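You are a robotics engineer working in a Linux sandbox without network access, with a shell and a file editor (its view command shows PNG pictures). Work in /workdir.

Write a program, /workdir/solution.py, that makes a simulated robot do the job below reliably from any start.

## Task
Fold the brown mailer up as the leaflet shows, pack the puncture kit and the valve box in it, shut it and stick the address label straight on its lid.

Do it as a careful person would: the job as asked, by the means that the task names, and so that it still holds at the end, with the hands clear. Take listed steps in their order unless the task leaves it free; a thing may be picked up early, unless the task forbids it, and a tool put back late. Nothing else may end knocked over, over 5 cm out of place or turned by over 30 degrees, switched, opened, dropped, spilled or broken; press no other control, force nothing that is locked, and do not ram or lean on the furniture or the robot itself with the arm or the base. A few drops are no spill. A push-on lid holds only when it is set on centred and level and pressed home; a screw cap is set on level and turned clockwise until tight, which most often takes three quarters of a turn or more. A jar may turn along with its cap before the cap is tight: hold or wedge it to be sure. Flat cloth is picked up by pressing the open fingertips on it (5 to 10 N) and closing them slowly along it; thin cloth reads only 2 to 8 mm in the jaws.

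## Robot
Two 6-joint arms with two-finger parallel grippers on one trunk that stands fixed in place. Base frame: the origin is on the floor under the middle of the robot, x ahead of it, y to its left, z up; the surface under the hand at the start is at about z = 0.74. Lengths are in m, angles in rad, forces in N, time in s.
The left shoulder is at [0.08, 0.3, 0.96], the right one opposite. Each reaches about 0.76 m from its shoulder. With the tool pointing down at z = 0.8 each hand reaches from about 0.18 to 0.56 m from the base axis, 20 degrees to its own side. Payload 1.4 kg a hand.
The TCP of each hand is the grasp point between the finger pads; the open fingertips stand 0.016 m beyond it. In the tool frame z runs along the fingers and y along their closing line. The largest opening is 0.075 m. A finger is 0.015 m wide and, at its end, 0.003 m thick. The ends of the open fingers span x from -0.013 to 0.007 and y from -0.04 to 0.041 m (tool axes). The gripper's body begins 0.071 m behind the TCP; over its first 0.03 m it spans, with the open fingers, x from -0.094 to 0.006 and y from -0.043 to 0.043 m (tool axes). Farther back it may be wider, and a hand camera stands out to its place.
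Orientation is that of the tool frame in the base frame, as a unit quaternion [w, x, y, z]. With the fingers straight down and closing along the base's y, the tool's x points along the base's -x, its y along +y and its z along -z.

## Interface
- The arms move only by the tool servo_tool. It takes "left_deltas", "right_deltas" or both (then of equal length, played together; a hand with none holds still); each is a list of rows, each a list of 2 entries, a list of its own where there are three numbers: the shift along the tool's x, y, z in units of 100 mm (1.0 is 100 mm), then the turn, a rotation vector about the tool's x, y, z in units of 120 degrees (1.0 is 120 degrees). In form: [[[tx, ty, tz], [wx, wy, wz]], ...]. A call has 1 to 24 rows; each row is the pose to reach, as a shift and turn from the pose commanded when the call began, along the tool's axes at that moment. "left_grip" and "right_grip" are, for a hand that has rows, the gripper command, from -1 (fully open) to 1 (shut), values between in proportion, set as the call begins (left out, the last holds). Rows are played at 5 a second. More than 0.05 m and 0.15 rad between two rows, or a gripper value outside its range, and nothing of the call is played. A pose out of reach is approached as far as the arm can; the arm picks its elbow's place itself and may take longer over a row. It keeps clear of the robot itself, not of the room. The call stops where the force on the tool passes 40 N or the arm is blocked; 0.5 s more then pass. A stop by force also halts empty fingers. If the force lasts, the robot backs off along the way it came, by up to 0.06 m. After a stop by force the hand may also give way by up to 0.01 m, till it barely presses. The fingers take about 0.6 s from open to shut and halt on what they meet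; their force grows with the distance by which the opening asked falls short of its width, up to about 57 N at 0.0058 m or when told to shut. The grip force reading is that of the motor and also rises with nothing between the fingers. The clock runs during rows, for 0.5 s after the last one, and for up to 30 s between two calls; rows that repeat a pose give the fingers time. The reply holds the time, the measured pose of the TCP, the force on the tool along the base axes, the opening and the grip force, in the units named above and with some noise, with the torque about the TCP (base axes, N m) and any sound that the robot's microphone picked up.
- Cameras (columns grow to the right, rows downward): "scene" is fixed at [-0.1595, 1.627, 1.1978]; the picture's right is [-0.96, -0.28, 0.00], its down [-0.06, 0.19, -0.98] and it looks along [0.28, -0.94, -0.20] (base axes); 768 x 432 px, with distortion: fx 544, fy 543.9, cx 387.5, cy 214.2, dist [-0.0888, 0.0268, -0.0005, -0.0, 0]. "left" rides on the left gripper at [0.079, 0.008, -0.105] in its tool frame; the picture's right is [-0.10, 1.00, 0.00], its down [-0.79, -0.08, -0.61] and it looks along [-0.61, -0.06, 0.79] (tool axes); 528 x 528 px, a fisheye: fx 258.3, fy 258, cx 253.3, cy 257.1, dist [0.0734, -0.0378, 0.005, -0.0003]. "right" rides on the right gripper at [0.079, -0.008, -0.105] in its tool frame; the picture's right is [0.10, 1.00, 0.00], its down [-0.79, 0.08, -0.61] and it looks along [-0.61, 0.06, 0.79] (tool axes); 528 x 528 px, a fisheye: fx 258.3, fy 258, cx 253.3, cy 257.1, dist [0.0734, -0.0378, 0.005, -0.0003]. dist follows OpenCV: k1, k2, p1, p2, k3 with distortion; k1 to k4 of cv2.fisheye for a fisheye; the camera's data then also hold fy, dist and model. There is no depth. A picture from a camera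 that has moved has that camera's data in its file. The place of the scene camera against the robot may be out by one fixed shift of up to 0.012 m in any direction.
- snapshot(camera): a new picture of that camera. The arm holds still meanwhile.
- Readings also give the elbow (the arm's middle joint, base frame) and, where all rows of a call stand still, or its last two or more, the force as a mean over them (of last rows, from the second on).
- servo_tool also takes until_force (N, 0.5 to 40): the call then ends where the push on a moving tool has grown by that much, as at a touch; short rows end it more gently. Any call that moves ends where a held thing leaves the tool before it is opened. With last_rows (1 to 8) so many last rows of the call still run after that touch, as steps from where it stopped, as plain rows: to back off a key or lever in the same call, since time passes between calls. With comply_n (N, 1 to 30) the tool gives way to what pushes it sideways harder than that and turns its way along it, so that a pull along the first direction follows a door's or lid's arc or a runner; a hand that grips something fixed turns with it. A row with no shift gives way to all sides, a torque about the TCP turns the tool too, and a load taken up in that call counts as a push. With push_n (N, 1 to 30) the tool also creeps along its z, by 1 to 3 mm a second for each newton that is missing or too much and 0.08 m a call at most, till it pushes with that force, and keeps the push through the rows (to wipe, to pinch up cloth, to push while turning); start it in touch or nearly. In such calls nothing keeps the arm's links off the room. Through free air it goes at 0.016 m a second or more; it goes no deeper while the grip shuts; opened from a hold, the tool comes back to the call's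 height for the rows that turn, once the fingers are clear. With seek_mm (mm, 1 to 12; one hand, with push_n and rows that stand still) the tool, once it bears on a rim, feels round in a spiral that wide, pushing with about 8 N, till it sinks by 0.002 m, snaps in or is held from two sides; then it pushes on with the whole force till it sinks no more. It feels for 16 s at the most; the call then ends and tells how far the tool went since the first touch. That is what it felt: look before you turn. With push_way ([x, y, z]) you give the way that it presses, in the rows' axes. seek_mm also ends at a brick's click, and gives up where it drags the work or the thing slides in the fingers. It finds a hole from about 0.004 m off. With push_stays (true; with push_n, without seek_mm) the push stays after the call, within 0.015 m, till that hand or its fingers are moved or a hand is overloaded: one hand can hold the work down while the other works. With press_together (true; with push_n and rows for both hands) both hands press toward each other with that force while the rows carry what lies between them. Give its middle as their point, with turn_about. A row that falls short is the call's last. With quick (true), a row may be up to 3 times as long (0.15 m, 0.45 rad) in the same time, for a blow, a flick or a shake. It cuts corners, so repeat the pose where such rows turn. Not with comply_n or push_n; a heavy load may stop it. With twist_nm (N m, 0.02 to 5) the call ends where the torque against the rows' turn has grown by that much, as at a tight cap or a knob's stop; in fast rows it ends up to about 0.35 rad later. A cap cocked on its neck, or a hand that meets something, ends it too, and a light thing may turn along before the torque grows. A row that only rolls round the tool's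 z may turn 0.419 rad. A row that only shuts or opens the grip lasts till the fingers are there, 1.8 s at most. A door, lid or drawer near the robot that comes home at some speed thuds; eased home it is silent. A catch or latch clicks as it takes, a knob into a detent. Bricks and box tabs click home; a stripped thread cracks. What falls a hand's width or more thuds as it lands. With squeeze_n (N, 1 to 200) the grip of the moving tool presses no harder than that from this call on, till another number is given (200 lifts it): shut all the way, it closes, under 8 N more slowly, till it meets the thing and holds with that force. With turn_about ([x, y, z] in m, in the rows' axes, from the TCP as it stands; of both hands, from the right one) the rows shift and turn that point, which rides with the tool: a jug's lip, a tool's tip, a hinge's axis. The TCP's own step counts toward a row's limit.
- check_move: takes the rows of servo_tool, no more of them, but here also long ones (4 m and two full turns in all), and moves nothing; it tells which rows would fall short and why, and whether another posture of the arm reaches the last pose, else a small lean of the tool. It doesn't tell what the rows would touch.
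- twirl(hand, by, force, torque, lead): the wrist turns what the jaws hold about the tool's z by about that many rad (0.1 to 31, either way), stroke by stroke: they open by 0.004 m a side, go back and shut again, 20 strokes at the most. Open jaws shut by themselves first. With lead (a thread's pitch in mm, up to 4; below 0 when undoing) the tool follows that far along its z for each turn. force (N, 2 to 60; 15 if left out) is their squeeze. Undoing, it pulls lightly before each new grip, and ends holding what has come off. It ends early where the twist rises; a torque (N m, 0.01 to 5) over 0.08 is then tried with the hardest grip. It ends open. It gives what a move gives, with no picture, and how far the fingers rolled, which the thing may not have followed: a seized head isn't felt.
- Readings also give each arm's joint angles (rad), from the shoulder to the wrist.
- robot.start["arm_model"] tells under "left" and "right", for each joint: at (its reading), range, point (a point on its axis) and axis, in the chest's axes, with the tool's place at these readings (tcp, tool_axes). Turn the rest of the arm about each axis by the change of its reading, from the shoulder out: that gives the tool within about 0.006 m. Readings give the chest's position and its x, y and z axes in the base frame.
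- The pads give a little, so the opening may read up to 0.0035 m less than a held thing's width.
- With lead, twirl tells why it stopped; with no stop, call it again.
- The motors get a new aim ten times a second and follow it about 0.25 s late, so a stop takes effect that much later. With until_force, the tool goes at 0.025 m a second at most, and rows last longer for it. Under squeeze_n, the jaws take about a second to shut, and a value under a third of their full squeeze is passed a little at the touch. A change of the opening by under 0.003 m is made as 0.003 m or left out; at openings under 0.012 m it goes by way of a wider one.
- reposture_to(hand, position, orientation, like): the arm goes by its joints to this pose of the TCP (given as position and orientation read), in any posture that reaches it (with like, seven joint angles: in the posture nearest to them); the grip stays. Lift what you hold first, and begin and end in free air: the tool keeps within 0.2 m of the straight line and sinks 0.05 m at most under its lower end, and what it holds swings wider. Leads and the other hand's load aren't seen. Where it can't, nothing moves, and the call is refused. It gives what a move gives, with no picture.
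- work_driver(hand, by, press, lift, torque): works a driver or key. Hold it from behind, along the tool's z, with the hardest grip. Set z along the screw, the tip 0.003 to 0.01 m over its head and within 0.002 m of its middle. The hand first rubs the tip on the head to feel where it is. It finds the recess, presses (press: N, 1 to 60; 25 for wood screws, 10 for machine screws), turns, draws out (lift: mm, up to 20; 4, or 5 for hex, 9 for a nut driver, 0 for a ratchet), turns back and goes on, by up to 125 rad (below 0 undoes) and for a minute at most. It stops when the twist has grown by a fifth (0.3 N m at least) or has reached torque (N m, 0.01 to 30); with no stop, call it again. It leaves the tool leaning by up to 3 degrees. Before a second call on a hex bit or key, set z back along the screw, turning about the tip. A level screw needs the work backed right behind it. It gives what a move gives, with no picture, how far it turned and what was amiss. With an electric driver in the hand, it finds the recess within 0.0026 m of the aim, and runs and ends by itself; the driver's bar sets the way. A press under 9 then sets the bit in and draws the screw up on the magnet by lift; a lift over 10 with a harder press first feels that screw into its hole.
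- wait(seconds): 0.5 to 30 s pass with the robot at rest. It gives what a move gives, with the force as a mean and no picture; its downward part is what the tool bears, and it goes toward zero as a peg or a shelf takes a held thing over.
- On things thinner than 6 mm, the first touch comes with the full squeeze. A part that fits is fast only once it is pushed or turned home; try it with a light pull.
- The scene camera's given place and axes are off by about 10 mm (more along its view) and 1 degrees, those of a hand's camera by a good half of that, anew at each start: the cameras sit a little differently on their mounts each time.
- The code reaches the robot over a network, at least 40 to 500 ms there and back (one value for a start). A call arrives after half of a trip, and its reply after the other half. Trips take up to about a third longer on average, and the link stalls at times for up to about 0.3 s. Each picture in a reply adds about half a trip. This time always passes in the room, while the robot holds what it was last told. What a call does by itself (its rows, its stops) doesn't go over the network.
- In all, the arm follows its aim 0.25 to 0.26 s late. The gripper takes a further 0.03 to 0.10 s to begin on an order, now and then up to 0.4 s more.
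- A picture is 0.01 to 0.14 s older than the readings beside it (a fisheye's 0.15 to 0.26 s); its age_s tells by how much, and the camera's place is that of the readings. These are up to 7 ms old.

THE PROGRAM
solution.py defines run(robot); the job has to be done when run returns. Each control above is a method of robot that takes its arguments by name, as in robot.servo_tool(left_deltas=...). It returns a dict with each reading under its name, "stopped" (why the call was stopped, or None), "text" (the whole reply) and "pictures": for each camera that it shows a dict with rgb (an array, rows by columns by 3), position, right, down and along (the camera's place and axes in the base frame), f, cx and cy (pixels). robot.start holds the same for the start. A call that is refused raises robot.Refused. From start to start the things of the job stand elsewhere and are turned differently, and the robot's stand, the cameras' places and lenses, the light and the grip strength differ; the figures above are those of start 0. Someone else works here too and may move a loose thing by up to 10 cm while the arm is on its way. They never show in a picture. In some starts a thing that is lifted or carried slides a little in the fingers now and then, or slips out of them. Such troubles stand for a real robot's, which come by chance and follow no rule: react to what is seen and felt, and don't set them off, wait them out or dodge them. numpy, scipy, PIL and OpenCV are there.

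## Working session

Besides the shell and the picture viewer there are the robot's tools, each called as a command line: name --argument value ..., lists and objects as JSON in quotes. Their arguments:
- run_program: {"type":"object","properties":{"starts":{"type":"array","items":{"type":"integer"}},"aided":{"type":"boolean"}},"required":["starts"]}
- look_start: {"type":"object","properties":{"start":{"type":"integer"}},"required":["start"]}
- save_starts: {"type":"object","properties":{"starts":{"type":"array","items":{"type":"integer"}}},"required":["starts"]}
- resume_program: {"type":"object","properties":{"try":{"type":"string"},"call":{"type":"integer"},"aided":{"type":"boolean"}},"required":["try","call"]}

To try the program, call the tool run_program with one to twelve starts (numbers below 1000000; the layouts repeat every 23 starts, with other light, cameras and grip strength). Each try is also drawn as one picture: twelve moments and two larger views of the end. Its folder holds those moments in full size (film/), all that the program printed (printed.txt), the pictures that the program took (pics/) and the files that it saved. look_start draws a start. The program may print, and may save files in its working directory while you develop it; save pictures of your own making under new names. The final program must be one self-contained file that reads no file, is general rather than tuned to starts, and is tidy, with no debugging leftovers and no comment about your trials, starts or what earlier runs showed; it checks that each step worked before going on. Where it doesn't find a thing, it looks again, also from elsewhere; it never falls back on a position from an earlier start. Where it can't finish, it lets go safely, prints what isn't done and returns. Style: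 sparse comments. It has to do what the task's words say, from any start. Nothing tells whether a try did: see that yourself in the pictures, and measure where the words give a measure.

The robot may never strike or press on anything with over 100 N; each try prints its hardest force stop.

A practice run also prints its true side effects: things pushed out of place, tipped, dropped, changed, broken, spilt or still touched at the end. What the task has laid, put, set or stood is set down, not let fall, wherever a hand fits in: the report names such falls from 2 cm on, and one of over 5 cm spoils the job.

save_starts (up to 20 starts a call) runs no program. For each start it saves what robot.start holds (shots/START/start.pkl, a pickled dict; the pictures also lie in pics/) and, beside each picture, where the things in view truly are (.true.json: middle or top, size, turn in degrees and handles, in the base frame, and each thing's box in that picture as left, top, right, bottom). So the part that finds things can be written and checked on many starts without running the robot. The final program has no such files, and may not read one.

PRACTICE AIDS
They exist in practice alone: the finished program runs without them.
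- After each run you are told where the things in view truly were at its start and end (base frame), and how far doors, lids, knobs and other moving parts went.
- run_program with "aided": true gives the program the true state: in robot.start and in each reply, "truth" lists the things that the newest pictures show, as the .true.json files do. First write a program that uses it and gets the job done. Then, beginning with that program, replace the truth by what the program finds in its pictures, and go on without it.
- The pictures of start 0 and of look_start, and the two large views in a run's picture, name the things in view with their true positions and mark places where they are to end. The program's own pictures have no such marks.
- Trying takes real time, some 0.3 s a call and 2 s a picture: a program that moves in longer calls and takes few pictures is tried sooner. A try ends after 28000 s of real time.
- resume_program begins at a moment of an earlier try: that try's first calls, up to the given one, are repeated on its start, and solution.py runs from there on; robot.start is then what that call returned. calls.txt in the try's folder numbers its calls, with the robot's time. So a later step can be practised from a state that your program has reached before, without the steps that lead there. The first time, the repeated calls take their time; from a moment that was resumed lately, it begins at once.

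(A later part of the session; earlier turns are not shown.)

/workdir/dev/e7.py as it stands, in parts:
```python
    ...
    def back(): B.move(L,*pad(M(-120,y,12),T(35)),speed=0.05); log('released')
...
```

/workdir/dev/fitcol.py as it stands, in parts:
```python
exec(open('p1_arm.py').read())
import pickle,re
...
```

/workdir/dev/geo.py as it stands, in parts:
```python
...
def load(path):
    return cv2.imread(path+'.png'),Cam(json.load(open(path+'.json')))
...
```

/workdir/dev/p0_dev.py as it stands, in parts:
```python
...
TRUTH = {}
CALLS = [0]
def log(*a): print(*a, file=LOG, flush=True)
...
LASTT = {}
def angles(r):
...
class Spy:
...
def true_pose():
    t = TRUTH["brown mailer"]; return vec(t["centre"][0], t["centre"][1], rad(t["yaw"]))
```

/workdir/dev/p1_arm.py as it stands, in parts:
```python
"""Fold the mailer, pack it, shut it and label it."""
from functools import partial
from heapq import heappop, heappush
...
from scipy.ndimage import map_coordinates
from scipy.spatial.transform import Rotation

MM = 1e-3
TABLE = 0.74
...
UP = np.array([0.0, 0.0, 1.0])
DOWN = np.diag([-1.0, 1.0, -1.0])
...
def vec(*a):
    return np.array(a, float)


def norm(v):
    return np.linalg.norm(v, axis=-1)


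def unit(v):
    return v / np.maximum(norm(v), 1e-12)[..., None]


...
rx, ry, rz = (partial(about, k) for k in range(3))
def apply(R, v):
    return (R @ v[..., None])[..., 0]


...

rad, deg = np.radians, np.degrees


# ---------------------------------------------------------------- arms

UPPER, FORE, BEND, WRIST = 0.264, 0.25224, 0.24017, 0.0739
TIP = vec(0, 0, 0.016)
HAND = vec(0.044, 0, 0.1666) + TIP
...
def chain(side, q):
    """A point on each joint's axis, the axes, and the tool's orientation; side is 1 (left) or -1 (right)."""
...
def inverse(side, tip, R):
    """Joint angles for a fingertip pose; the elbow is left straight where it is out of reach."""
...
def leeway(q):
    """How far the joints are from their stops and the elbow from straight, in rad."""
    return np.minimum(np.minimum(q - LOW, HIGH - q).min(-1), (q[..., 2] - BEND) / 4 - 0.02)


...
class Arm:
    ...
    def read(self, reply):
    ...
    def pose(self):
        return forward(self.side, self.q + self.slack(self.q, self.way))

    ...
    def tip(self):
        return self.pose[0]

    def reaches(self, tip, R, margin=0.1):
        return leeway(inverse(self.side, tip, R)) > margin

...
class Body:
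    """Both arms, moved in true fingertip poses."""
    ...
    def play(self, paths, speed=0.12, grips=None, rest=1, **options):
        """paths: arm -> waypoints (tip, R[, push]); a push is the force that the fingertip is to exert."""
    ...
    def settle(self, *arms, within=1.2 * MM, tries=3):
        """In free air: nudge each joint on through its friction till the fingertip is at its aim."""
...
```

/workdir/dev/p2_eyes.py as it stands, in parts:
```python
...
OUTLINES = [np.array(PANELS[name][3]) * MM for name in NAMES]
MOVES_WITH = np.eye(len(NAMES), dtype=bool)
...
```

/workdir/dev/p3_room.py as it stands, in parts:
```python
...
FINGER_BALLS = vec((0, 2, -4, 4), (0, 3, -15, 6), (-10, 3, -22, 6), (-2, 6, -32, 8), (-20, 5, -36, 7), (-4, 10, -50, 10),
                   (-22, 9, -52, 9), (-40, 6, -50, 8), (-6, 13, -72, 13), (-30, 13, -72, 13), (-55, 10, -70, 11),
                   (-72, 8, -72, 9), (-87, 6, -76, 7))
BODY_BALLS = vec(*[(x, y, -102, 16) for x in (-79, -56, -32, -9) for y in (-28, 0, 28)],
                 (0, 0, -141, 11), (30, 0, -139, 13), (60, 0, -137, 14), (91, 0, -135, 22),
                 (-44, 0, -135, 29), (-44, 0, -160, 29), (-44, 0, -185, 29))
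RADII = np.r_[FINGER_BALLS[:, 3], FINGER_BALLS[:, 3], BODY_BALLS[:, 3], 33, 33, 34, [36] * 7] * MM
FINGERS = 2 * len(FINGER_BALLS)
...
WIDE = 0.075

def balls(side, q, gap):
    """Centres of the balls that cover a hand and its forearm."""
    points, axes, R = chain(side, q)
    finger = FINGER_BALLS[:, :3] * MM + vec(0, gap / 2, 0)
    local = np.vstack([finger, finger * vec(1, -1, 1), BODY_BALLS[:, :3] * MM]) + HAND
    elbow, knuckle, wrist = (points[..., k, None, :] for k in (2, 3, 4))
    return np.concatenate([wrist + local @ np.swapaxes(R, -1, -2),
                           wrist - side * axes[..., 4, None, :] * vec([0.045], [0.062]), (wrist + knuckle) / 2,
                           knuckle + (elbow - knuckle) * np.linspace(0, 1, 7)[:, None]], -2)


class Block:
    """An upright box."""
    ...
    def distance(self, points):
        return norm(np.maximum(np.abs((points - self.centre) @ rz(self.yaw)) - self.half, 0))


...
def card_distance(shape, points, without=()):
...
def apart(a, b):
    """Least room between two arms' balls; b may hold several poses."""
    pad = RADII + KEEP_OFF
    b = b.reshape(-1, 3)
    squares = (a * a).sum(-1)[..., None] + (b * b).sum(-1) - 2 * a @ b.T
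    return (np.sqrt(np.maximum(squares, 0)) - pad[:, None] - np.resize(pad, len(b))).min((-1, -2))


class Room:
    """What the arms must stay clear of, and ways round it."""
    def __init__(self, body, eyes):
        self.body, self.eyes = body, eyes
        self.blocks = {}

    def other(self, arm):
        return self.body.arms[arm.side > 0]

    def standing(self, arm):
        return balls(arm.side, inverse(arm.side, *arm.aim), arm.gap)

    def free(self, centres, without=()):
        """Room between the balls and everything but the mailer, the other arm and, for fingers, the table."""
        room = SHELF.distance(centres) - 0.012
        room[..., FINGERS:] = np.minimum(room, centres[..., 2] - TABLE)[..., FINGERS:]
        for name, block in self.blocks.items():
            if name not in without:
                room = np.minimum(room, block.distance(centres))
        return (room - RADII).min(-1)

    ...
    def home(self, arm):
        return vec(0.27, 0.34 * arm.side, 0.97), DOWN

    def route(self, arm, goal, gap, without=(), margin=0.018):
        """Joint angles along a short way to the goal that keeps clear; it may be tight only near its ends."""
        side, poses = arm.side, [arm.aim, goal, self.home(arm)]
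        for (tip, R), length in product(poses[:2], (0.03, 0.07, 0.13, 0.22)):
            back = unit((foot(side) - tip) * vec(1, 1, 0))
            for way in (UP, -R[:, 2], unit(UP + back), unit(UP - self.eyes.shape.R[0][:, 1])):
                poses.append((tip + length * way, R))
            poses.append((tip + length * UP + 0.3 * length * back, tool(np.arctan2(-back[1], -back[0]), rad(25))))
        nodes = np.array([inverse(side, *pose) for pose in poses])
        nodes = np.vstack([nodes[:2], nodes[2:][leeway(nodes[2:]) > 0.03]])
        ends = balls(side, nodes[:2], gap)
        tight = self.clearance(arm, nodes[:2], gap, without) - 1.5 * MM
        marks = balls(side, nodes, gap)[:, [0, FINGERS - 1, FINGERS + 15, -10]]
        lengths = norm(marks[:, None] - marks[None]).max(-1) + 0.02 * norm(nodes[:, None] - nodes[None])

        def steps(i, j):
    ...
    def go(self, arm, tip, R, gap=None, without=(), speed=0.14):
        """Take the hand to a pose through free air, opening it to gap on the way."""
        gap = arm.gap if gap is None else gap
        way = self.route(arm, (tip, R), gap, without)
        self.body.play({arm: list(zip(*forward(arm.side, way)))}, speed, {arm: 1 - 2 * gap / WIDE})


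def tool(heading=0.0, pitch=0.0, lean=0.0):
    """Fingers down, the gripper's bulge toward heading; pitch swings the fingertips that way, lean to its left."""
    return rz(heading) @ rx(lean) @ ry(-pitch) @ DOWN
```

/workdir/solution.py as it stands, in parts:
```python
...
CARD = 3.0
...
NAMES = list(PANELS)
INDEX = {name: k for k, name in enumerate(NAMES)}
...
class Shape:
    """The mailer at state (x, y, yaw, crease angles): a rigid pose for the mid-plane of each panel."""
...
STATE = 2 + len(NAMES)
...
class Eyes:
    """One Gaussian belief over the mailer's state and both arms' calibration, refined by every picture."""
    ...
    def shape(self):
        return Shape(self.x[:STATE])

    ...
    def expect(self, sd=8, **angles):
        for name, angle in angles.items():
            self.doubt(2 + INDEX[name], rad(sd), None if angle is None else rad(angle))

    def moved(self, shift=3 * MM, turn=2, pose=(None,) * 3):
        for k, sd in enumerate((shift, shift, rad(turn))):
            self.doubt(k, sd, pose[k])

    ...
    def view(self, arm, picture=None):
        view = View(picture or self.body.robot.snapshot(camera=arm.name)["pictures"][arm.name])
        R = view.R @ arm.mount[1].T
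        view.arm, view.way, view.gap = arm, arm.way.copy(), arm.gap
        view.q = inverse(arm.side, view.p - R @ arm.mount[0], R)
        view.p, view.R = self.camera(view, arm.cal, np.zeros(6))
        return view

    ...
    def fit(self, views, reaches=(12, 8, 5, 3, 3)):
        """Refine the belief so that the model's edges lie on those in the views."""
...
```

View /workdir/tmp/a.png

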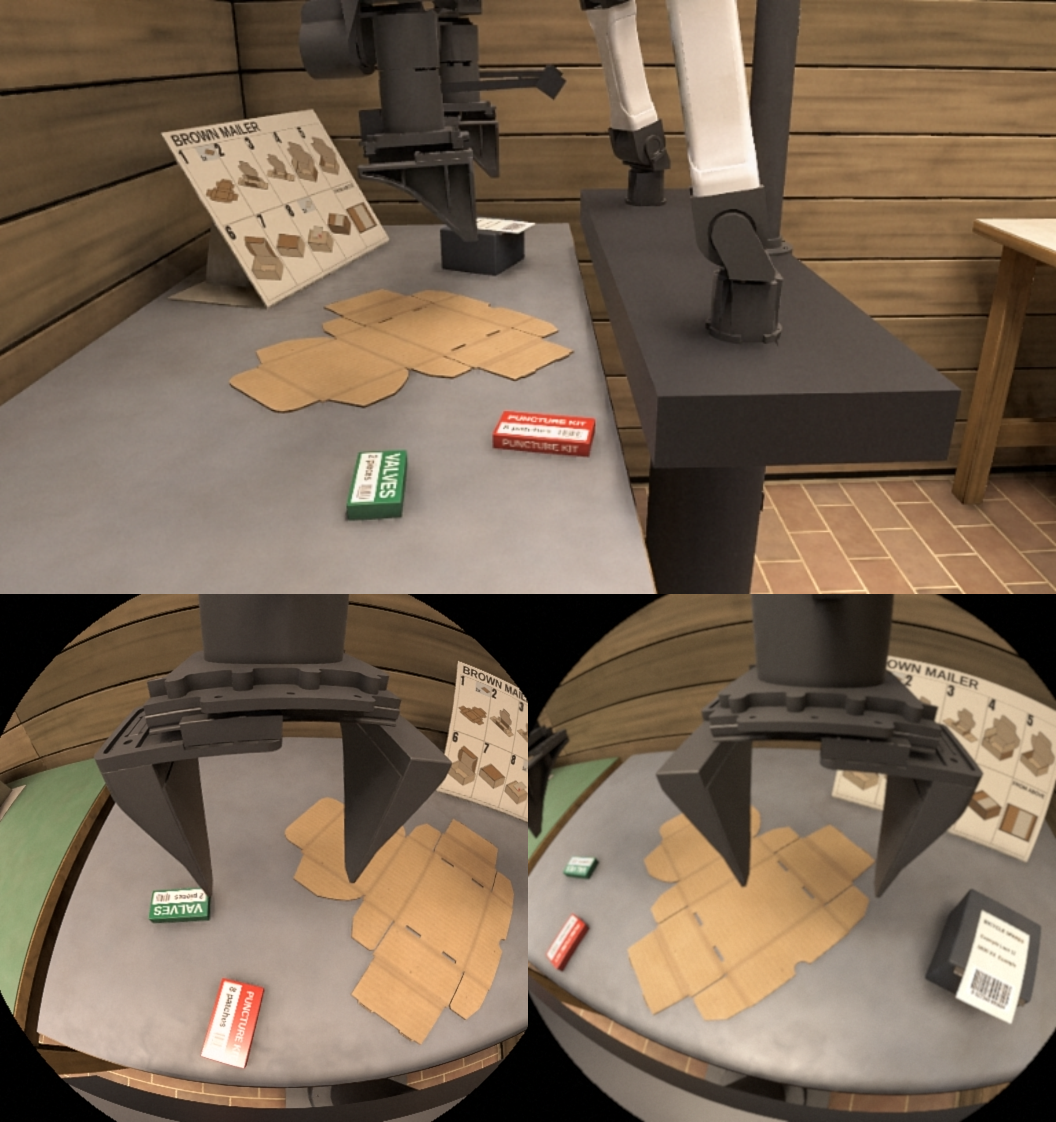

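```bash
cd /workdir/dev && python3 - <<'EOF'
import re
s=open('p3_room.py').read()
s=s.replace('''def balls(side, q, gap):
    """Centres of the balls that cover a hand and its forearm."""
    points, axes, R = chain(side, q)
    finger = FINGER_BALLS[:, :3] * MM + vec(0, gap / 2, 0)
    local = np.vstack([finger, finger * vec(1, -1, 1), BODY_BALLS[:, :3] * MM]) + HAND
    elbow, knuckle, wrist = (points[..., k, None, :] for k in (2, 3, 4))
    return np.concatenate([wrist + local @ np.swapaxes(R, -1, -2),
''','''def hand_balls(tip, R, gap):
    finger = FINGER_BALLS[:, :3] * MM
    local = np.vstack([finger, finger * vec(1, -1, 1), BODY_BALLS[:, :3] * MM])
    local = local + np.multiply.outer(gap, np.outer(np.repeat([0.5, -0.5, 0], [len(finger)] * 2 + [len(BODY_BALLS)]), (0, 1, 0)))
    return tip[..., None, :] + local @ np.swapaxes(R, -1, -2)


def balls(side, q, gap):
    """Centres of the balls that cover a hand and its forearm."""
    points, axes, R = chain(side, q)
    elbow, knuckle, wrist = (points[..., k, None, :] for k in (2, 3, 4))
    return np.concatenate([hand_balls(points[..., 5, :] + R @ HAND, R, gap),
''')
s=s.replace("tool(np.arctan2(-back[1], -back[0]), rad(25))","tool(deg(np.arctan2(-back[1], -back[0])), 25)")
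s=s[:s.index("def tool(")].rstrip()+"\n"
open('p3_room.py','w').write(s)
s=open('p1_arm.py').read()
s=s.replace('''rad, deg = np.radians, np.degrees
''','''rad, deg = np.radians, np.degrees


def tool(heading=0.0, pitch=0.0, lean=0.0):
    """Fingers down, the gripper's bulge toward heading; pitch swings the fingertips that way, lean to its left."""
    return rz(rad(heading)) @ rx(rad(lean)) @ ry(-rad(pitch)) @ DOWN
''').replace("from functools import partial","from collections import namedtuple\nfrom functools import partial")
open('p1_arm.py','w').write(s)
EOF
cat > p4_plan.py <<'EOF'


# ---------------------------------------------------------------- choosing how to do a step

# A fingertip pose in the mailer's frame, with the jaws' gap and the force to exert.
Key = namedtuple("Key", "tip R gap push")
Plan = namedtuple("Plan", "score arm way seat")
TILTS = np.array([tool(*a) for a in product(range(0, 360, 30), (-20, 0, 20, 40), (-45, -30, -15, 0, 15, 30, 45))])
ENOUGH = 0.02


def stacked(keys):
    return Key(*map(np.array, zip(*keys)))


def placed(key, pose):
    """The key's fingertip pose in the room, for a mailer at pose (x, y, yaw)."""
    turn = rz(pose[..., 2])
    return apply(turn, key.tip) + pose[..., :3] * vec(1, 1, 0) + TABLE * UP, turn @ key.R


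def stylus(point, R, push=(0, 0, 0)):
    """The shut fingers with their lowest corner at point (mm)."""
    corner = vec(-6 * np.tanh(20 * R[2, 0]), 0, 0)
    return Key((vec(*point) - R @ corner) * MM, R, 0.0, vec(*push))


def bent(state, **angles):
    state = state.copy()
    for name, angle in angles.items():
        state[2 + INDEX[name]] = rad(angle)
    return state


def from_card(centres, states, without=(), skip=0):
    """Room between balls in the mailer's frame and the card in any of the states; skip leaves the fingertips out."""
    keep = np.flatnonzero((np.arange(centres.shape[-2]) >= FINGERS) | (np.arange(centres.shape[-2]) % (FINGERS // 2) >= skip))
    points = centres[..., keep, :] + TABLE * UP
    near = np.min([card_distance(Shape(np.r_[0, 0, 0, state[3:]]), points, without) for state in states], 0)
    return (np.minimum(near, points[..., 2] - TABLE) - RADII[keep]).min(-1)


class Options:
    """The ways of doing a step and of holding the mailer meanwhile, as far as the mailer itself allows them."""

    def __init__(self, step, state):
        self.step = step
        ways = step.ways()
        keys = stacked([stacked(step.keys(way)) for way in ways])
        merit = np.array([step.merit(way) for way in ways]) + step.room(hand_balls(*keys[:3]), state)
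        best = np.argsort(-merit)[:step.choices]
        best = best[merit[best] > 0]
        self.ways, self.keys, self.merit = [ways[k] for k in best], Key(*(a[best] for a in keys)), merit[best]
        if step.seats:
            seats = stacked([stylus(point, R) for point in step.seats for R in TILTS])
            room = from_card(hand_balls(*seats[:3]), step.sweep(state), skip=3)
            self.seats, self.seat_room = Key(*(a[room > 3 * MM] for a in seats)), 2 * room[room > 3 * MM]

    @staticmethod
    def ease(room, arm, keys, pose):
        q = inverse(arm.side, *placed(keys, pose))
        centres = balls(arm.side, q, keys.gap)
        return np.minimum(0.1 * leeway(q), room.free(centres)), centres

    def best(self, room, pose):
        found = []
        for arm in room.body.arms:
            ease, centres = self.ease(room, arm, self.keys, pose)
            ease = ease.min(1)
            found += [(min(e, ENOUGH, m) + 0.1 * (min(e, 0.05) + m), arm, k, centres[k])
                      for k, (e, m) in enumerate(zip(ease, self.merit))]
        best, seats = Plan(-1, None, None, None), {}
        for score, arm, k, worker in sorted(found, key=lambda f: -f[0])[:6]:
            seat = None
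            if self.step.seats and score > best.score:
                if arm not in seats:
                    ease, centres = self.ease(room, room.other(arm), self.seats, pose)
                    ease = np.minimum(ease, self.seat_room)
                    some = np.argsort(-ease)[:400]
                    seats[arm] = some, ease[some], centres[some]
                some, ease, centres = seats[arm]
                ease = np.minimum(ease, apart(centres, worker))
                seat = Key(*(a[some[ease.argmax()]] for a in self.seats))
                score = min(score, min(ease.max(), ENOUGH) + 0.2 * ease.max())
            if score > best.score:
                best = Plan(score, arm, self.ways[k], seat)
        return best
EOF
cat > p5_steps.py <<'EOF'


# ---------------------------------------------------------------- the steps

class Side:
    """Poses for work at one side of the mailer: the jaws close along u, which runs outward; lengths in mm."""

    def __init__(self, out, flip, along, pitch):
        self.turn, self.flip, self.along, self.pitch = rz(rad(out)), flip, along, pitch

    def key(self, u, z, lean, gap=0, push=(0, 0)):
        """The end of the outer finger at (u, z), the hand leaning outward."""
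        R = self.turn @ tool(90 * self.flip, self.pitch, lean * self.flip)
        corner = vec(6 * np.sign(self.pitch), -self.flip * gap / 2, 0)
        return Key((self.turn @ vec(u, self.along, z) - R @ corner) * MM, R, gap * MM, self.turn @ vec(push[0], 0, push[1]))

    def lift(self, hinge, length, force):
        """Raise a flat panel's edge a little by the grip of one pad."""
        edge = hinge + length
        return [self.key(edge + 9, 10, 12, 50), self.key(edge + 4.5, 0, 12, 50), self.key(edge + 4.5, 0, 12, 50, (0, -1.5)),
                self.key(edge, 0, 12, 50, (-force, -1))] + [
            self.key(hinge + length * np.cos(a), length * np.sin(a), 12, 50, (-force * np.cos(a), -force * np.sin(a)))
            for a in rad((5, 10, 15, 20, 25, 30))] + [self.key(edge + 12, 0.45 * length, 12, 50)]

    def sweep(self, hinge, radius, angle, lean, force):
        """The shut fingers behind a panel that stands at angle."""
        c, s = np.cos(rad(angle)), np.sin(rad(angle))
        return self.key(hinge + radius * c + 3.5 * s, 1.5 + radius * s - 3.5 * c, lean, 0, (-force * s, force * c))


class Step:
    choices = 60
    seats = ()
    touches = ()

    def merit(self, way):
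        return -1e-4 * abs(way.pitch)

    def room(self, centres, state):
        return np.minimum(ENOUGH, 2 * from_card(centres, [state], self.touches, skip=6).min(-1) + 8 * MM)


def sides(out, alongs, pitches=(-20, -10, 0, 10, 20, 30)):
    return [Side(out, *way) for way in product((1, -1), alongs, pitches)]


class FrontWall(Step):
    name = "front wall"
    seats = [(x, y, CARD) for x in (-50, 0, 50) for y in (15, 40)]
    touches = ("front", "front_ear_l", "front_ear_r")

    def ways(self):
        return sides(-90, (-35, 35))

    def sweep(self, state):
        return [bent(state, front=a) for a in (90, 130, 172)]

    def under(self, way):
        return [way.key(126, 10, 35), way.key(122, 1, 35), way.key(113, 1.5, 35), way.key(109, 8, 35, 0, (-1, 0)),
                way.key(101, 18, 35, 0, (-1, 1))]

    def over(self, way):
        return [way.sweep(61.5, 42, a, 35, a / 30) for a in (45, 60, 80, 100, 120, 140, 160, 172)]

    def keys(self, way):
        return way.lift(61.5, 55, 8)[::5] + self.under(way)[1::3] + self.over(way)[1::2]

    def do(self, job, arm, way):
        job.crack(arm, way.lift(61.5, 55, 8), "front")
        job.approach(arm, self.under(way)[0])
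        job.follow(arm, self.under(way)[1:], 0.02)
        job.follow(arm, self.over(way), 0.05)
        job.follow(arm, [way.sweep(61.5, 42, 172, 35, 9)], 0.05)
        job.follow(arm, self.over(way)[:1:-1] + [way.key(95, 50, 35)], 0.08)


class TuckEdge(Step):
    name = "tuck flap's edge"
    seats = [(x, y, CARD) for x in (-50, 0, 50) for y in (130, 160, 190)]
    touches = ("tuck",)

    def ways(self):
        return sides(90, (-35, 0, 35))

    def sweep(self, state):
        return [state]

    def keys(self, way):
        return way.lift(236.2, 47.6, 8)[::5]

    def do(self, job, arm, way):
        job.crack(arm, way.lift(236.2, 47.6, 8), "tuck")


class BackWall(Step):
    name = "back wall"
    seats = [(s * x, y, CARD) for s in (1, -1) for x in (78, 92, 110) for y in (-35, -15)]
    touches = ("back", "lid", "tuck", "wing_l", "wing_r", "back_ear_l", "back_ear_r")

    def ways(self):
        return sides(90, (-40, 0, 40))

    def sweep(self, state):
        return [bent(state, back=a) for a in (60, 90, 110, 125, 140, 155)] + [bent(state, back=168, lid=-18)]

    def under(self, way):
        return [way.key(293, 10, 35), way.key(289, 1, 35), way.key(280, 1.5, 35), way.key(274, 12, 40), way.key(255, 22, 45),
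                way.key(200, 18, 50), way.key(140, 15, 50), way.key(100, 20, 50)]

    def over(self, way):
        return [way.sweep(61.5, 42, a, lean, a / 30) for a, lean in
                ((60, 50), (80, 45), (100, 40), (120, 35), (140, 30), (155, 30), (168, 30))]

    def keys(self, way):
        return self.under(way)[1::2] + self.over(way)[::2]

    def do(self, job, arm, way):
        job.approach(arm, self.under(way)[0])
        job.follow(arm, self.under(way)[1:4], 0.02)
        for key in self.under(way)[4:]: job.follow(arm, [key], 0.05); peek()
        for key in self.over(way): job.follow(arm, [key], 0.05)
        peek()
        job.follow(arm, self.over(way)[::-1] + [way.key(120, 45, 50)], 0.08)
EOF
cat > p6_job.py <<'EOF'


# ---------------------------------------------------------------- the job

class Job:
    def __init__(self, robot):
        self.body = Body(robot)
        self.eyes = Eyes(self.body)
        self.room = Room(self.body, self.eyes)

    @property
    def state(self):
        return self.eyes.x[:STATE].copy()

    def look(self, arm, reaches=(12, 8, 5, 3, 3)):
        n = self.eyes.fit([self.eyes.view(arm)], reaches)
        report(self, n)  # DEV
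        return n

    def follow(self, arm, keys, speed, **options):
        turn = rz(self.state[2])
        path = [(*placed(key, self.state), turn @ key.push) for key in keys]
        return self.body.play({arm: path}, speed, {arm: 1 - 2 * keys[0].gap / WIDE}, **options)

    def approach(self, arm, key):
        """Bring the hand to a key in free air, and set it right by a look from there."""
        self.room.go(arm, *placed(key, self.state), key.gap)
        self.body.settle(arm)
        self.look(arm)
        self.follow(arm, [key], 0.03)
        self.body.settle(arm)

    def park(self, arm):
        self.room.go(arm, *self.room.home(arm))

    def hold(self, arm, seat):
        self.approach(arm, seat._replace(tip=seat.tip + 10 * MM * UP))
        self.follow(arm, [seat, seat._replace(push=-14 * UP)], 0.02)
        self.eyes.moved()

    def unhold(self, arm, seat):
        self.follow(arm, [seat, seat._replace(tip=seat.tip + 10 * MM * UP)], 0.04)
        self.eyes.moved(1.5 * MM, 1)

    def crack(self, arm, keys, panel):
        self.approach(arm, keys[0])
        self.follow(arm, keys[1:3], 0.02)
        self.follow(arm, keys[3:4], 0.01)
        self.follow(arm, keys[4:-1], 0.04)
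        self.follow(arm, keys[-1:], 0.05)
        self.eyes.moved(1.5 * MM, 1)
        self.eyes.expect(5, **{panel: 8})

    def perform(self, step):
        plan = Options(step, self.state).best(self.room, self.state)
        log("PLAN", step.name, "%.1f" % (plan.score * 1e3), plan.arm.name, describe(plan))  # DEV
        holder = self.room.other(plan.arm)
        self.park(plan.arm)
        self.hold(holder, plan.seat)
        step.do(self, plan.arm, plan.way)
        sync(self)  # DEV
        self.park(plan.arm)
        self.unhold(holder, plan.seat)
EOF
cat > x_common.py <<'EOF'


RESUME = None
def describe(plan):
    w = plan.way
    out = {k: v for k, v in vars(w).items() if np.isscalar(v)} if hasattr(w, "__dict__") else w
    if plan.seat is not None:
        R = plan.seat.R
        return out, "seat", plan.seat.tip * 1e3, "z", np.round(R[:, 2], 2).tolist(), "x", np.round(R[:, 0], 2).tolist()
    return out
def report(job, n):
    x = job.eyes.x; t = true_pose() if "brown mailer" in TRUTH else x[:3]
    bad = {k: (round(job.eyes.angle(k)), round(TRUTH[k]["now"])) for k in NAMES[1:] if k in TRUTH and abs(job.eyes.angle(k) - TRUTH[k]["now"]) > 2.5}
    log("  fit", n, "off", (x[:2] - t[:2]) * 1e3, "%.1f" % ((deg(x[2] - t[2]) + 180) % 360 - 180), bad)
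def sync(job):
    job.eyes.expect(3, **{k: TRUTH[k]["now"] for k in NAMES[1:] if k in TRUTH and abs(job.eyes.angle(k) - TRUTH[k]["now"]) > 2})
    job.eyes.moved(2 * MM, 1)
def peek(camera="scene"):
    B.robot.snapshot(camera=camera)
def mark(name):
    J.body.robot = None
    pickle.dump((CALLS[0], J, dict(TRUTH), dict(LASTT)), open(name + ".pkl", "wb"))
    J.body.robot = SPY
    print("mark", name, CALLS[0]); log("MARK", name, CALLS[0])
def calibrate():
    E.moved(3 * MM, 1, true_pose())
    for name, key, size in (("feeder", "label feeder", (0.125, 0.125, 0.08)), ("kit", "puncture kit", (0.095, 0.05, 0.016)), ("valves", "valve box", (0.085, 0.045, 0.016))):
        if key in TRUTH:
            t = TRUTH[key]; J.room.blocks[name] = Block(*t["centre"][:2], rad(t["yaw"]), size); log(name, t)
    views = [E.view(a, B.robot.start['pictures'][a.name]) for a in B.arms]
    E.fit(views, (30, 22, 16, 10, 6, 4, 3))
    for a, o in ((B.right, B.left), (B.left, B.right)):
        s = a.side
        J.park(o)
        for d, h, p, l in (((0.03, 0.04, 0.17), -20, 5, 0), ((0.05, 0.08, 0.1), -70, 15, 0), ((0, 0.05, 0.09), 20, 20, -20), ((0, 0.02, 0.05), -40, 20, 0)):
            t = vec(*E.x[:2], TABLE) + vec(d[0], s * d[1], d[2]); Rt = tool(s * h, p, s * l)
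            while not a.reaches(t, Rt): t = t + 0.01 * unit(vec(0.25, s * 0.3, t[2]) - t)
            J.room.go(a, t, Rt, 0)
            J.look(a, (20, 14, 8, 5, 3, 3))
def run(robot):
    global B, E, J, SPY
    SPY = Spy(robot)
    if RESUME:
        import base64, io
        class U(pickle.Unpickler):
            def find_class(s, m, n): return globals()[n] if n in globals() and not m.startswith("numpy") else super().find_class(m, n)
        CALLS[0], J, t, l = U(io.BytesIO(base64.b64decode(RESUME))).load()
        TRUTH.update(t); LASTT.update(l); J.body.robot = SPY
    else:
        J = Job(SPY)
    B, E = J.body, J.eyes
    main()
EOF
python3 - <<'EOF'
s=open('/workdir/dev/x_common.py').read()
s=s.replace('''    pickle.dump((CALLS[0], J, dict(TRUTH), dict(LASTT)), open(name + ".pkl", "wb"))
''','''    import sys, types
    m = sys.modules.setdefault(Job.__module__, types.ModuleType(Job.__module__))
    for k, v in list(globals().items()):
        if isinstance(v, type) and not hasattr(m, k): setattr(m, k, v)
    pickle.dump((CALLS[0], J, dict(TRUTH), dict(LASTT)), open(name + ".pkl", "wb"))
''')
open('/workdir/dev/x_common.py','w').write(s)
EOF
cat > build.sh <<'EOF'
#!/bin/bash
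# build.sh main.py [run mark]
cd /workdir/dev
cat p1_arm.py p0_dev.py p[2-9]_*.py x_common.py $1 > ../solution.py
if [ -n "$2" ]; then f=$(ls ../runs/$(printf %03d $2)_*/$3.pkl); echo "RESUME = '$(base64 -w0 $f)'" >> ../solution.py; echo $f; grep -h "MARK $3" $(dirname $f)/log.txt; fi
python3 -c "import ast;ast.parse(open('../solution.py').read())"
EOF
cat > e10.py <<'EOF'
def main():
    calibrate(); mark("cal")
    J.perform(FrontWall()); peek(); mark("front")
    J.perform(TuckEdge()); peek(); mark("tuck")
EOF
./build.sh e10.py
cat > off.py <<'EOF'
# offline helpers: load solution as module with a fake robot
import pickle,sys,os,json,glob,time,types
os.chdir('/workdir/tmp')
S=types.ModuleType('S'); sys.modules['S']=S
exec(compile(open('/workdir/solution.py').read(),'solution.py','exec'),S.__dict__)
np=S.np
S.log=print
def truth(n):
    T={}
    for f in glob.glob(f'/workdir/shots/{n}/**/*.true.json',recursive=True):
        d=json.load(open(f))
        for t in (d if isinstance(d,list) else d['things']): T[t['name']]=t
    return T
def job(n,true=True):
    r=types.SimpleNamespace(start=pickle.load(open(f'/workdir/shots/{n}/start.pkl','rb')))
    J=S.Job(r); T=truth(n)
    if true:
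        t=T['brown mailer']; J.eyes.moved(0.003,1,(t['centre'][0],t['centre'][1],np.radians(t['yaw'])))
        for name,key,size in (("feeder","label feeder",(0.125,0.125,0.08)),("kit","puncture kit",(0.095,0.05,0.016)),("valves","valve box",(0.085,0.045,0.016))):
            if key in T: J.room.blocks[name]=S.Block(*T[key]['centre'][:2],np.radians(T[key]['yaw']),size)
    return J,T
EOF
python3 - <<'EOF'
exec(open('/workdir/dev/off.py').read())
J,T=job(13); print({k:(v['centre'],v['yaw'],v.get('size')) for k,v in T.items() if not k.startswith('brown mailer ')})
st=J.state
for step,st in ((S.FrontWall(),st),(S.TuckEdge(),S.bent(st,front=90)),(S.BackWall(),S.bent(st,front=90))):
    t=time.time(); o=S.Options(step,st); t1=time.time(); p=o.best(J.room,st); print(step.name,len(o.ways),len(o.seats.tip),'%.1f'%(p.score*1e3),p.arm.name,S.describe(p),t1-t,time.time()-t1)
t=time.time(); w=J.room.route(J.body.right,S.placed(p.seat,st),0); print(len(w),time.time()-t)
EOF
```

```text
{'brown mailer': ([0.39, -0.017, 0.741], -42.0, [0.166, 0.123, 0.003]), 'puncture kit': ([0.247, 0.293, 0.748], 168.0, [0.095, 0.05, 0.016]), 'valve box': ([0.396, 0.38, 0.748], 95.0, [0.085, 0.045, 0.016]), 'address label': ([0.316, -0.325, 0.815], -114.0, [0.076, 0.114, 0.0]), 'label feeder': ([0.34, -0.335, 0.777], -114.0, [0.12, 0.118, 0.075])}
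front wall 24 1403 13.3 left ({'flip': 1, 'along': 35, 'pitch': 30}, 'seat', array([51.5, 20.6,  4.5]), 'z', [-0.66, 0.34, -0.66], 'x', [-0.24, -0.94, -0.24]) 0.4030725955963135 0.289351224899292
tuck flap's edge 36 3024 21.6 left ({'flip': -1, 'along': 35, 'pitch': 20}, 'seat', array([ 44.6, 131.9,   4.8]), 'z', [-0.06, 0.58, -0.81], 'x', [-0.9, 0.32, 0.3]) 0.21675586700439453 0.0661172866821289
back wall 36 60 5.6 left ({'flip': -1, 'along': 40, 'pitch': 30}, 'seat', array([110., -15.,   3.]), 'z', [-0.61, 0.35, -0.71], 'x', [-0.5, -0.87, 0.0]) 1.667428970336914 0.01483607292175293
   route [0, 1] cost 0.37 tight [152.8  -4.1]
44 0.012254714965820312
```

```bash
cd /workdir/dev && python3 - <<'EOF'
exec(open('/workdir/dev/off.py').read())
J,T=job(13)
st=J.state
o=S.Options(S.FrontWall(),st)
for arm in J.body.arms:
  for k,w in enumerate(o.ways):
    keys=S.Key(*(a[k] for a in o.keys))
    q=S.inverse(arm.side,*S.placed(keys,st)); c=S.balls(arm.side,q,keys.gap)
    if abs(w.pitch) in (0,20) and w.along==35: print(arm.name,w.flip,w.along,w.pitch,'lee %.2f'%S.leeway(q).min(),'free %.0f'%(J.room.free(c).min()*1e3),'merit %.0f'%(o.merit[k]*1e3), np.round(q[S.leeway(q).argmin()],2).tolist())
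EOF
```

```text
left 1 35 0 lee -0.11 free 2 merit 20 [1.1, 1.51, 0.24, 1.64, 2.14, 0.44]
left -1 35 0 lee -0.77 free 15 merit 20 [1.04, 1.0, 1.2, 1.01, 1.77, -2.82]
left 1 35 -20 lee -0.38 free -7 merit 18 [1.05, 1.56, 0.24, 1.91, 1.99, 0.55]
left -1 35 20 lee -0.75 free 20 merit 18 [1.01, 1.48, 0.24, 1.81, 1.66, -2.81]
left -1 35 -20 lee -0.96 free -14 merit 18 [1.04, 0.86, 1.73, 0.34, 2.24, -3.01]
left 1 35 20 lee 0.05 free 7 merit 18 [1.21, 1.41, 0.53, 1.12, 2.26, 0.34]
right 1 35 0 lee 0.42 free 4 merit 20 [0.25, 0.46, 2.64, -0.49, 1.25, 1.08]
right -1 35 0 lee 0.25 free -5 merit 20 [0.61, 0.42, 2.8, -0.68, 1.44, -1.76]
right 1 35 -20 lee 0.40 free 5 merit 18 [0.29, 0.68, 1.93, 0.54, 1.17, 0.98]
right -1 35 20 lee 0.01 free 7 merit 18 [0.35, 0.39, 2.67, -0.32, 0.98, -2.05]
right -1 35 -20 lee 0.30 free -27 merit 18 [0.87, 0.56, 2.76, -0.78, 1.94, -1.54]
right 1 35 20 lee 0.25 free 7 merit 18 [0.48, 0.41, 2.8, -0.76, 1.7, 1.28]
```

```bash
cd /workdir/dev && cat >> off.py <<'EOF'
def why(J,arm,keys,st):
    q=S.inverse(arm.side,*S.placed(keys,st)); c=S.balls(arm.side,q,keys.gap)
    out={'lee':round(float(S.leeway(q).min()),2)}
    for n,d in [('shelf',S.SHELF.distance(c)-0.012),('table',np.where(np.arange(c.shape[-2])>=S.FINGERS,c[...,2]-S.TABLE,1))]+[(n,b.distance(c)) for n,b in J.room.blocks.items()]:
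        d=d-S.RADII; i=np.unravel_index(d.argmin(),d.shape); 
        if d.min()<0.03: out[n]=(round(d.min()*1e3),tuple(map(int,i)))
    return out
EOF
python3 - <<'EOF'
exec(open('/workdir/dev/off.py').read())
J,T=job(13)
st=J.state
o=S.Options(S.FrontWall(),st)
for k,w in enumerate(o.ways):
    keys=S.Key(*(a[k] for a in o.keys))
    if abs(w.pitch) in (0,20): print(w.flip,w.along,w.pitch,why(J,J.body.right,keys,st))
EOF
```

```text
1 -35 0 {'lee': 0.27, 'shelf': (-21, (3, 41))}
1 35 0 {'lee': 0.42, 'feeder': (4, (3, 26))}
-1 -35 0 {'lee': 0.23, 'shelf': (-45, (3, 46))}
-1 35 0 {'lee': 0.25, 'shelf': (-5, (3, 46)), 'feeder': (15, (3, 41))}
-1 -35 -20 {'lee': 0.38, 'shelf': (-45, (3, 45)), 'table': (27, (3, 28))}
1 35 -20 {'lee': 0.4, 'table': (27, (3, 26)), 'feeder': (5, (3, 46))}
1 -35 20 {'lee': 0.21, 'shelf': (-31, (3, 46))}
1 -35 -20 {'lee': 0.45, 'shelf': (4, (3, 41)), 'table': (27, (3, 26))}
-1 35 20 {'lee': 0.01, 'shelf': (25, (3, 46)), 'feeder': (7, (3, 41))}
-1 35 -20 {'lee': 0.3, 'shelf': (-27, (3, 46)), 'table': (27, (3, 28))}
1 35 20 {'lee': 0.25, 'shelf': (13, (3, 46)), 'feeder': (7, (3, 26))}
-1 -35 20 {'lee': 0.24, 'shelf': (-15, (3, 46)), 'feeder': (29, (3, 41))}
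```

```bash
cd /workdir/dev && cat >> p4_plan.py <<'EOF'


# ---------------------------------------------------------------- where to put the mailer

GRID = np.stack(np.meshgrid(np.arange(0.26, 0.63, 0.015), np.arange(-0.24, 0.34, 0.015), rad(np.arange(-180, 180, 7.5)),
                            indexing="ij"), -1)
CORNERS = vec(*product((-0.083, 0.083), (-0.062, 0.062), [0]))


def wrap(angle):
    return (angle + np.pi) % (2 * np.pi) - np.pi


def between(a, b, count):
    step = b - a
    step[2] = wrap(step[2])
    return a + np.linspace(0, 1, count)[:, None] * step


def travel(a, b):
    return norm((b - a)[..., :2]) + 0.15 * np.abs(wrap((b - a)[..., 2]))


class Floor:
    """The poses to which the mailer, folded as it is, can be slid without meeting anything."""

    def __init__(self, room, state):
        self.room, self.start = room, state[:3]
        shape, cell = Shape(np.r_[0, 0, 0, state[3:]]), 2 * MM
        outside = np.ones((400, 400), np.uint8)
        for R, t, outline in zip(shape.R, shape.t, OUTLINES):
            cv2.fillConvexPoly(outside, np.int32(np.round((outline @ R[:2, :2].T + t[:2]) / cell + 200)), 0)
        self.field, self.cell = cv2.distanceTransform(outside, cv2.DIST_L2, 5) * cell, cell
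        self.least = min(0.014, self.clearance(self.start) - 2 * MM)
        self.poses = np.vstack([GRID.reshape(-1, 3), self.start])
        clear = self.clearance(self.poses)
        index = np.arange(len(self.poses) - 1).reshape(GRID.shape[:3])
        near = np.flatnonzero(travel(self.start, self.poses) < 0.03)
        pairs = [(index[1:], index[:-1]), (index[:, 1:], index[:, :-1]), (index, np.roll(index, 1, 2)),
                 (near, np.full_like(near, len(self.poses) - 1))]
        a, b = (np.concatenate([pair[k].ravel() for pair in pairs]) for k in (0, 1))
        tight = np.minimum(clear[a], clear[b])
        a, b, tight = (v[tight > self.least] for v in (a, b, tight))
        cost = (travel(self.poses[a], self.poses[b]) + 1e-6) * (1 + 200 * np.maximum(0.025 - tight, 0))
        self.cost, self.before = dijkstra(coo_matrix((cost, (a, b)), (len(clear),) * 2), False, len(clear) - 1, True)
        self.cost[clear < 0.014] = np.inf

    def clearance(self, poses):
        points = np.vstack([block.outline() for block in self.room.blocks.values()] + [vec(0.1, 0, 0)])
        local = (points - poses[..., None, :]) @ rz(poses[..., 2])
        cells = np.clip(np.round(local[..., :2] / self.cell + 200).astype(int), 0, 399)
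        feet = CORNERS @ rz(-poses[..., 2]) + poses[..., None, :]
        return np.minimum(self.field[cells[..., 1], cells[..., 0]].min(-1), self.room.on_table(feet).min(-1) + 0.015)

    def next_stop(self, goal, most):
        """The farthest pose on the way to the goal that one straight slide reaches."""
        way = [goal]
        while self.before[way[-1]] >= 0:
            way.append(self.before[way[-1]])
        least = min(self.clearance(self.poses[way]).min(), 0.02) - 3 * MM
        for pose in self.poses[way[:-1]]:
            if travel(self.start, pose) <= most and self.clearance(between(self.start, pose, 15)).min() > least:
                return pose
        return self.poses[way[-2]]

    def place_for(self, options, later=()):
        """The nearest pose at which a step has room, preferably one that suits the later steps too."""
        spots = np.flatnonzero(np.isfinite(self.cost[:-1]) & (np.indices(GRID.shape[:3]).reshape(3, -1) % 2 == 0).all(0))
        poses = self.poses[spots]
        lack = 2 * ENOUGH - options.survey(self.room, poses)
        cost = self.cost[spots] + 40 * lack
        some = np.argsort(cost)[:250]
        for other in later:
            cost[some] += 10 * np.clip(ENOUGH - other.survey(self.room, poses[some]), 0, ENOUGH)
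        best = -1, None
        for k in some[np.argsort(cost[some])[:25]]:
            best = max(best, (options.best(self.room, poses[k]).score, spots[k]))
            if best[0] > ENOUGH:
                break
        return best


PRESS_POINTS = {"base": [(x, y) for x in (-65, 65) for y in (-42, 42)], "front": [(-45, -92), (45, -92)],
                "back": [(-45, 90), (45, 90)], "lid": [(x, y) for x in (-52, 52) for y in (150, 212)],
                "outer_l": [(-115, -35), (-115, 35)], "outer_r": [(115, -35), (115, 35)],
                "inner_l": [(-175, 0)], "inner_r": [(175, 0)]}


def sliders(room, state, goal):
    """A fingertip of each hand on the flat card, to slide it to the goal: their room, and their keys."""
    flat = [name for name in PRESS_POINTS if (np.abs(state[3:][MOVES_WITH[INDEX[name]][1:]]) < rad(12)).all()]
    keys = stacked([stylus((*point, CARD), R) for name in flat for point in PRESS_POINTS[name] for R in TILTS[TILTS[:, 2, 2] < -0.8]])
    merit = 2 * from_card(hand_balls(*keys[:3]), [state], skip=3)
    poses, found = between(state[:3], goal, 3), []
    for arm in room.body.arms:
        ease, centres = Options.ease(room, arm, Key(*(a[:, None] for a in keys)), poses)
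        ease = np.minimum(ease.min(1), np.minimum(merit, 0.035)) - 0.02 * keys.R[:, 2, 2] - 0.02
        order = np.argsort(-ease)
        point = order // (TILTS[:, 2, 2] < -0.8).sum()
        some = np.concatenate([order[point == p][:3] for p in np.unique(point)])
        found.append((some, ease[some], centres[some]))
    (a, ease_a, left), (b, ease_b, right) = found
    lever = norm(keys.tip[a][:, None] - keys.tip[b])
    score = np.minimum(np.minimum.outer(ease_a, ease_b), (lever - 0.13) / 2)
    for j in range(len(b)):
        score[:, j] = np.min([score[:, j]] + [apart(left[:, k], right[j, k]) for k in range(3)], 0)
    i, j = np.unravel_index((score - 0.02 * lever).argmax(), score.shape)
    return score[i, j], [Key(*(v[k] for v in keys)) for k in (a[i], b[j])]
EOF
python3 - <<'EOF'
s=open('/workdir/dev/p4_plan.py').read()
s=s.replace('''    def best(self, room, pose):
''','''    def survey(self, room, poses):
        """The working hand's room at each of many poses of the mailer."""
        best, keys = np.zeros(len(poses)), Key(*(a[:24] for a in self.keys))
        for arm in room.body.arms:
            ease = 0.1 * leeway(inverse(arm.side, *placed(keys, poses[:, None, None]))).min(-1)
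            for k in range(len(keys.tip)):
                hope = np.minimum(ease[:, k], min(2 * self.merit[k], 1.5 * ENOUGH))
                i = np.flatnonzero(hope > best + MM)
                free = self.ease(room, arm, Key(*(a[k] for a in keys)), poses[i, None])[0].min(-1, initial=1)
                best[i] = np.maximum(best[i], np.minimum(hope[i], free))
        return best

    def best(self, room, pose):
''')
open('/workdir/dev/p4_plan.py','w').write(s)
s=open('/workdir/dev/p3_room.py').read()
s=s.replace('''

SHELF =''','''
    def outline(self):
        steps = np.linspace(-1, 1, 7)
        edge = np.array([(x, y, 0) for x in steps for y in steps if max(abs(x), abs(y)) == 1])
        return self.centre + (edge * self.half) @ rz(-self.yaw)


SHELF =''')
s=s.replace('''        self.blocks = {}
''','''        self.blocks = {}
        self.table = vec((0.2, -0.45), (0.75, 0.5))

    def on_table(self, points):
        """How far the points are inside the part of the table that is known to be clear."""
        return np.minimum(points[..., :2] - self.table[0], self.table[1] - points[..., :2]).min(-1)
''')
s=s.replace('''        room[..., FINGERS:] = np.minimum(room, centres[..., 2] - TABLE)[..., FINGERS:]
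''','''        room[..., FINGERS:] = np.minimum(room, centres[..., 2] - TABLE)[..., FINGERS:]
        room[..., 0] = np.minimum(room[..., 0], self.on_table(centres[..., 0, :]) + 0.02 + 10 * np.maximum(centres[..., 0, 2] - TABLE - 8 * MM, 0))
''')
open('/workdir/dev/p3_room.py','w').write(s)
s=open('/workdir/dev/p1_arm.py').read()
s=s.replace("from scipy.spatial","from scipy.sparse import coo_matrix\nfrom scipy.sparse.csgraph import dijkstra\nfrom scipy.spatial")
open('/workdir/dev/p1_arm.py','w').write(s)
s=open('/workdir/dev/p6_job.py').read()
s=s.replace('''    def perform(self, step):
        plan = Options(step, self.state).best(self.room, self.state)
''','''    def slide(self, goal, keys):
        """Slide the mailer under a fingertip of each hand."""
        arms, start = self.body.arms, self.state[:3]
        self.park(arms[1])
        for arm, key in zip(arms, keys):
            self.approach(arm, key._replace(tip=key.tip + 10 * MM * UP))

        def both(poses, lift, press, speed):
            self.body.play({arm: [(tip + lift * UP, R, -press * UP) for tip, R in zip(*placed(key, poses))]
                            for arm, key in zip(arms, keys)}, speed)

        both(start[None], 0, 0, 0.02)
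        both(start[None], 0, 5, 0.02)
        both(between(start, goal, 12), 0, 5, 0.06)
        both(goal[None], 0, 0, 0.03)
        both(goal[None], 0.02, 0, 0.04)
        self.eyes.moved(8 * MM, 4, goal)
        self.eyes.fit([self.eyes.view(arm) for arm in arms], (30, 20, 12, 8, 5, 3, 3))
        report(self, 0)  # DEV
        log("  slid to", self.state[:2] * 1e3, deg(self.state[2]), "goal", goal[:2] * 1e3, deg(goal[2]))  # DEV

    def make_room(self, options, later):
        """Slide the mailer, if need be, to where the step can be done."""
        goal = None
        for _ in range(14):
            plan = options.best(self.room, self.state)
            floor = Floor(self.room, self.state)
            if plan.score > 0.8 * ENOUGH:
                break
            if goal is None or not np.isfinite(floor.cost[goal]):
                hope, goal = floor.place_for(options, later)
                log("  place", plan.score, hope, floor.poses[goal, :2] * 1e3, deg(floor.poses[goal, 2]))  # DEV
            if goal is None or plan.score > hope - 3 * MM or travel(floor.start, floor.poses[goal]) < 0.008:
                break
            for most in (0.22, 0.14, 0.08, 0.04):
                stop = floor.next_stop(goal, most)
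                score, keys = sliders(self.room, self.state, stop)
                if score > 0.012:
                    break
            log("  sliders", most, score, [k.tip * 1e3 for k in keys])  # DEV
            self.slide(stop, keys)
        return plan

    def perform(self, step, later=()):
        plan = self.make_room(Options(step, self.state), [Options(s, self.state) for s in later])
''')
s=s.replace("        self.park(plan.arm)\n        self.hold","        self.park(plan.arm)\n        self.hold")
open('/workdir/dev/p6_job.py','w').write(s)
EOF
./build.sh e10.py; python3 - <<'EOF'
exec(open('/workdir/dev/off.py').read())
for n in (13,3,0):
    J,T=job(n)
    st=J.state
    o=S.Options(S.FrontWall(),st); l=[S.Options(s,S.bent(st,front=90)) for s in (S.TuckEdge(),S.BackWall())]
    t=time.time(); f=S.Floor(J.room,st); t1=time.time(); sc,g=f.place_for(o,l); t2=time.time()
    print(n,'start',st[:2]*1e3,np.degrees(st[2]),'clear',f.clearance(f.start),np.isfinite(f.cost).sum(),'->',sc,f.poses[g,:2]*1e3,np.degrees(f.poses[g,2]),f.cost[g],t1-t,t2-t1)
    for oo in [o]+l: p=oo.best(J.room,f.poses[g]); print('  ',oo.step.name,'%.1f'%(p.score*1e3),p.arm.name,S.describe(p))
    stop=f.next_stop(g,0.22); t=time.time(); sc,k=S.sliders(J.room,st,stop); print('  stop',stop[:2]*1e3,np.degrees(stop[2]),sc,[kk.tip*1e3 for kk in k],time.time()-t)
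EOF
```

```text
13 start [390. -17.] -42.0 clear 0.10114418715238571 16638 -> 0.024837499679916872 [440.   0.] -14.999999999999998 0.1334128798524399 0.2889394760131836 2.0487587451934814
   front wall 24.8 right ({'flip': 1, 'along': 35, 'pitch': 0}, 'seat', array([-45.4,  43.3,   5. ]), 'z', [0.42, -0.04, -0.91], 'x', [-0.77, -0.55, -0.33])
   tuck flap's edge 24.2 left ({'flip': -1, 'along': 35, 'pitch': 0}, 'seat', array([-44.4, 129. ,   4.8]), 'z', [0.34, 0.47, -0.81], 'x', [-0.94, 0.17, -0.3])
   back wall 9.9 left ({'flip': -1, 'along': -40, 'pitch': 30}, 'seat', array([-108.1,  -20.4,    4.8]), 'z', [0.58, -0.06, -0.81], 'x', [0.32, -0.9, 0.3])
  stop [440.   0.] -14.999999999999998 0.03431851652578137 [array([-115.,   35.,    3.]), array([ 45., -92.,   3.])] 0.5733199119567871
3 start [555. -11.] 70.0 clear 0.03316899761557579 12794 -> 0.022842631774567808 [440. -60.] 29.999999999999996 0.2612056656732434 0.31138086318969727 1.5691804885864258
   front wall 22.8 right ({'flip': 1, 'along': -35, 'pitch': 10}, 'seat', array([-55.1,  37.6,   5. ]), 'z', [-0.17, -0.38, -0.91], 'x', [-0.86, -0.39, 0.33])
   tuck flap's edge 24.5 left ({'flip': -1, 'along': -35, 'pitch': 0}, 'seat', array([-50.5, 135.6,   5. ]), 'z', [0.24, 0.34, -0.91], 'x', [0.09, -0.94, -0.33])
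   back wall 13.6 left ({'flip': -1, 'along': -40, 'pitch': 0}, 'seat', array([-109.4,  -10.1,    6.3]), 'z', [0.65, 0.37, -0.66], 'x', [-0.1, -0.82, -0.56])
  stop [440. -60.] 37.5 0.03315346742380737 [array([ 54.8, 145.1,   5.1]), array([-110.4,   38.3,    5. ])] 0.5407660007476807
0 start [346.  94.] -104.0 clear 0.046000003814697266 25802 -> 0.02389256009217676 [350.  90.] -150.0 0.12609057263710094 0.17238283157348633 2.378204345703125
   front wall 23.9 left ({'flip': -1, 'along': -35, 'pitch': -10}, 'seat', array([50.5, 34.4,  5. ]), 'z', [-0.24, -0.34, -0.91], 'x', [-0.09, 0.94, -0.33])
   tuck flap's edge 24.2 right ({'flip': 1, 'along': -35, 'pitch': 0}, 'seat', array([ 55.1, 132.4,   5. ]), 'z', [0.17, 0.38, -0.91], 'x', [0.86, 0.39, 0.33])
   back wall 16.3 right ({'flip': 1, 'along': -40, 'pitch': 10}, 'seat', array([-110.,  -15.,    3.]), 'z', [0.61, 0.35, -0.71], 'x', [0.5, -0.87, 0.0])
  stop [350.  90.] -150.0 0.034342686877394404 [array([-115.,  -35.,    3.]), array([115.,  35.,   3.])] 0.5062553882598877
```

```bash
cd /workdir/dev && python3 - <<'EOF'
s=open('/workdir/dev/p4_plan.py').read()
s=s.replace('''                ease = np.minimum(ease, apart(centres, worker))
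''','''                ease = np.minimum(ease, apart(centres, worker)) - self.step.unsuited(self.ways[k], self.seats.tip[some])
''')
open('/workdir/dev/p4_plan.py','w').write(s)
s=open('/workdir/dev/p5_steps.py').read()
s=s.replace('''    def room(self, centres, state):
''','''    def unsuited(self, way, seats):
        return 0

    def room(self, centres, state):
''',1)
s=s.replace("for x in (78, 92, 110) for y in (-35, -15)]","for x in (112, 128) for y in (-35, -15)]")
s=s.replace('''        return sides(90, (-40, 0, 40))
''','''        return sides(90, (-40, 40))

    def unsuited(self, way, seats):
        return seats[:, 0] * way.along > 0
''')
open('/workdir/dev/p5_steps.py','w').write(s)
EOF
cat > e10.py <<'EOF'
def main():
    calibrate(); mark("cal")
    J.perform(FrontWall(), [TuckEdge(), BackWall()]); peek(); mark("front")
    J.perform(TuckEdge()); peek(); mark("tuck")
    J.perform(BackWall()); peek(); mark("back")
EOF
./build.sh e10.py
```

```text
(no output)
```

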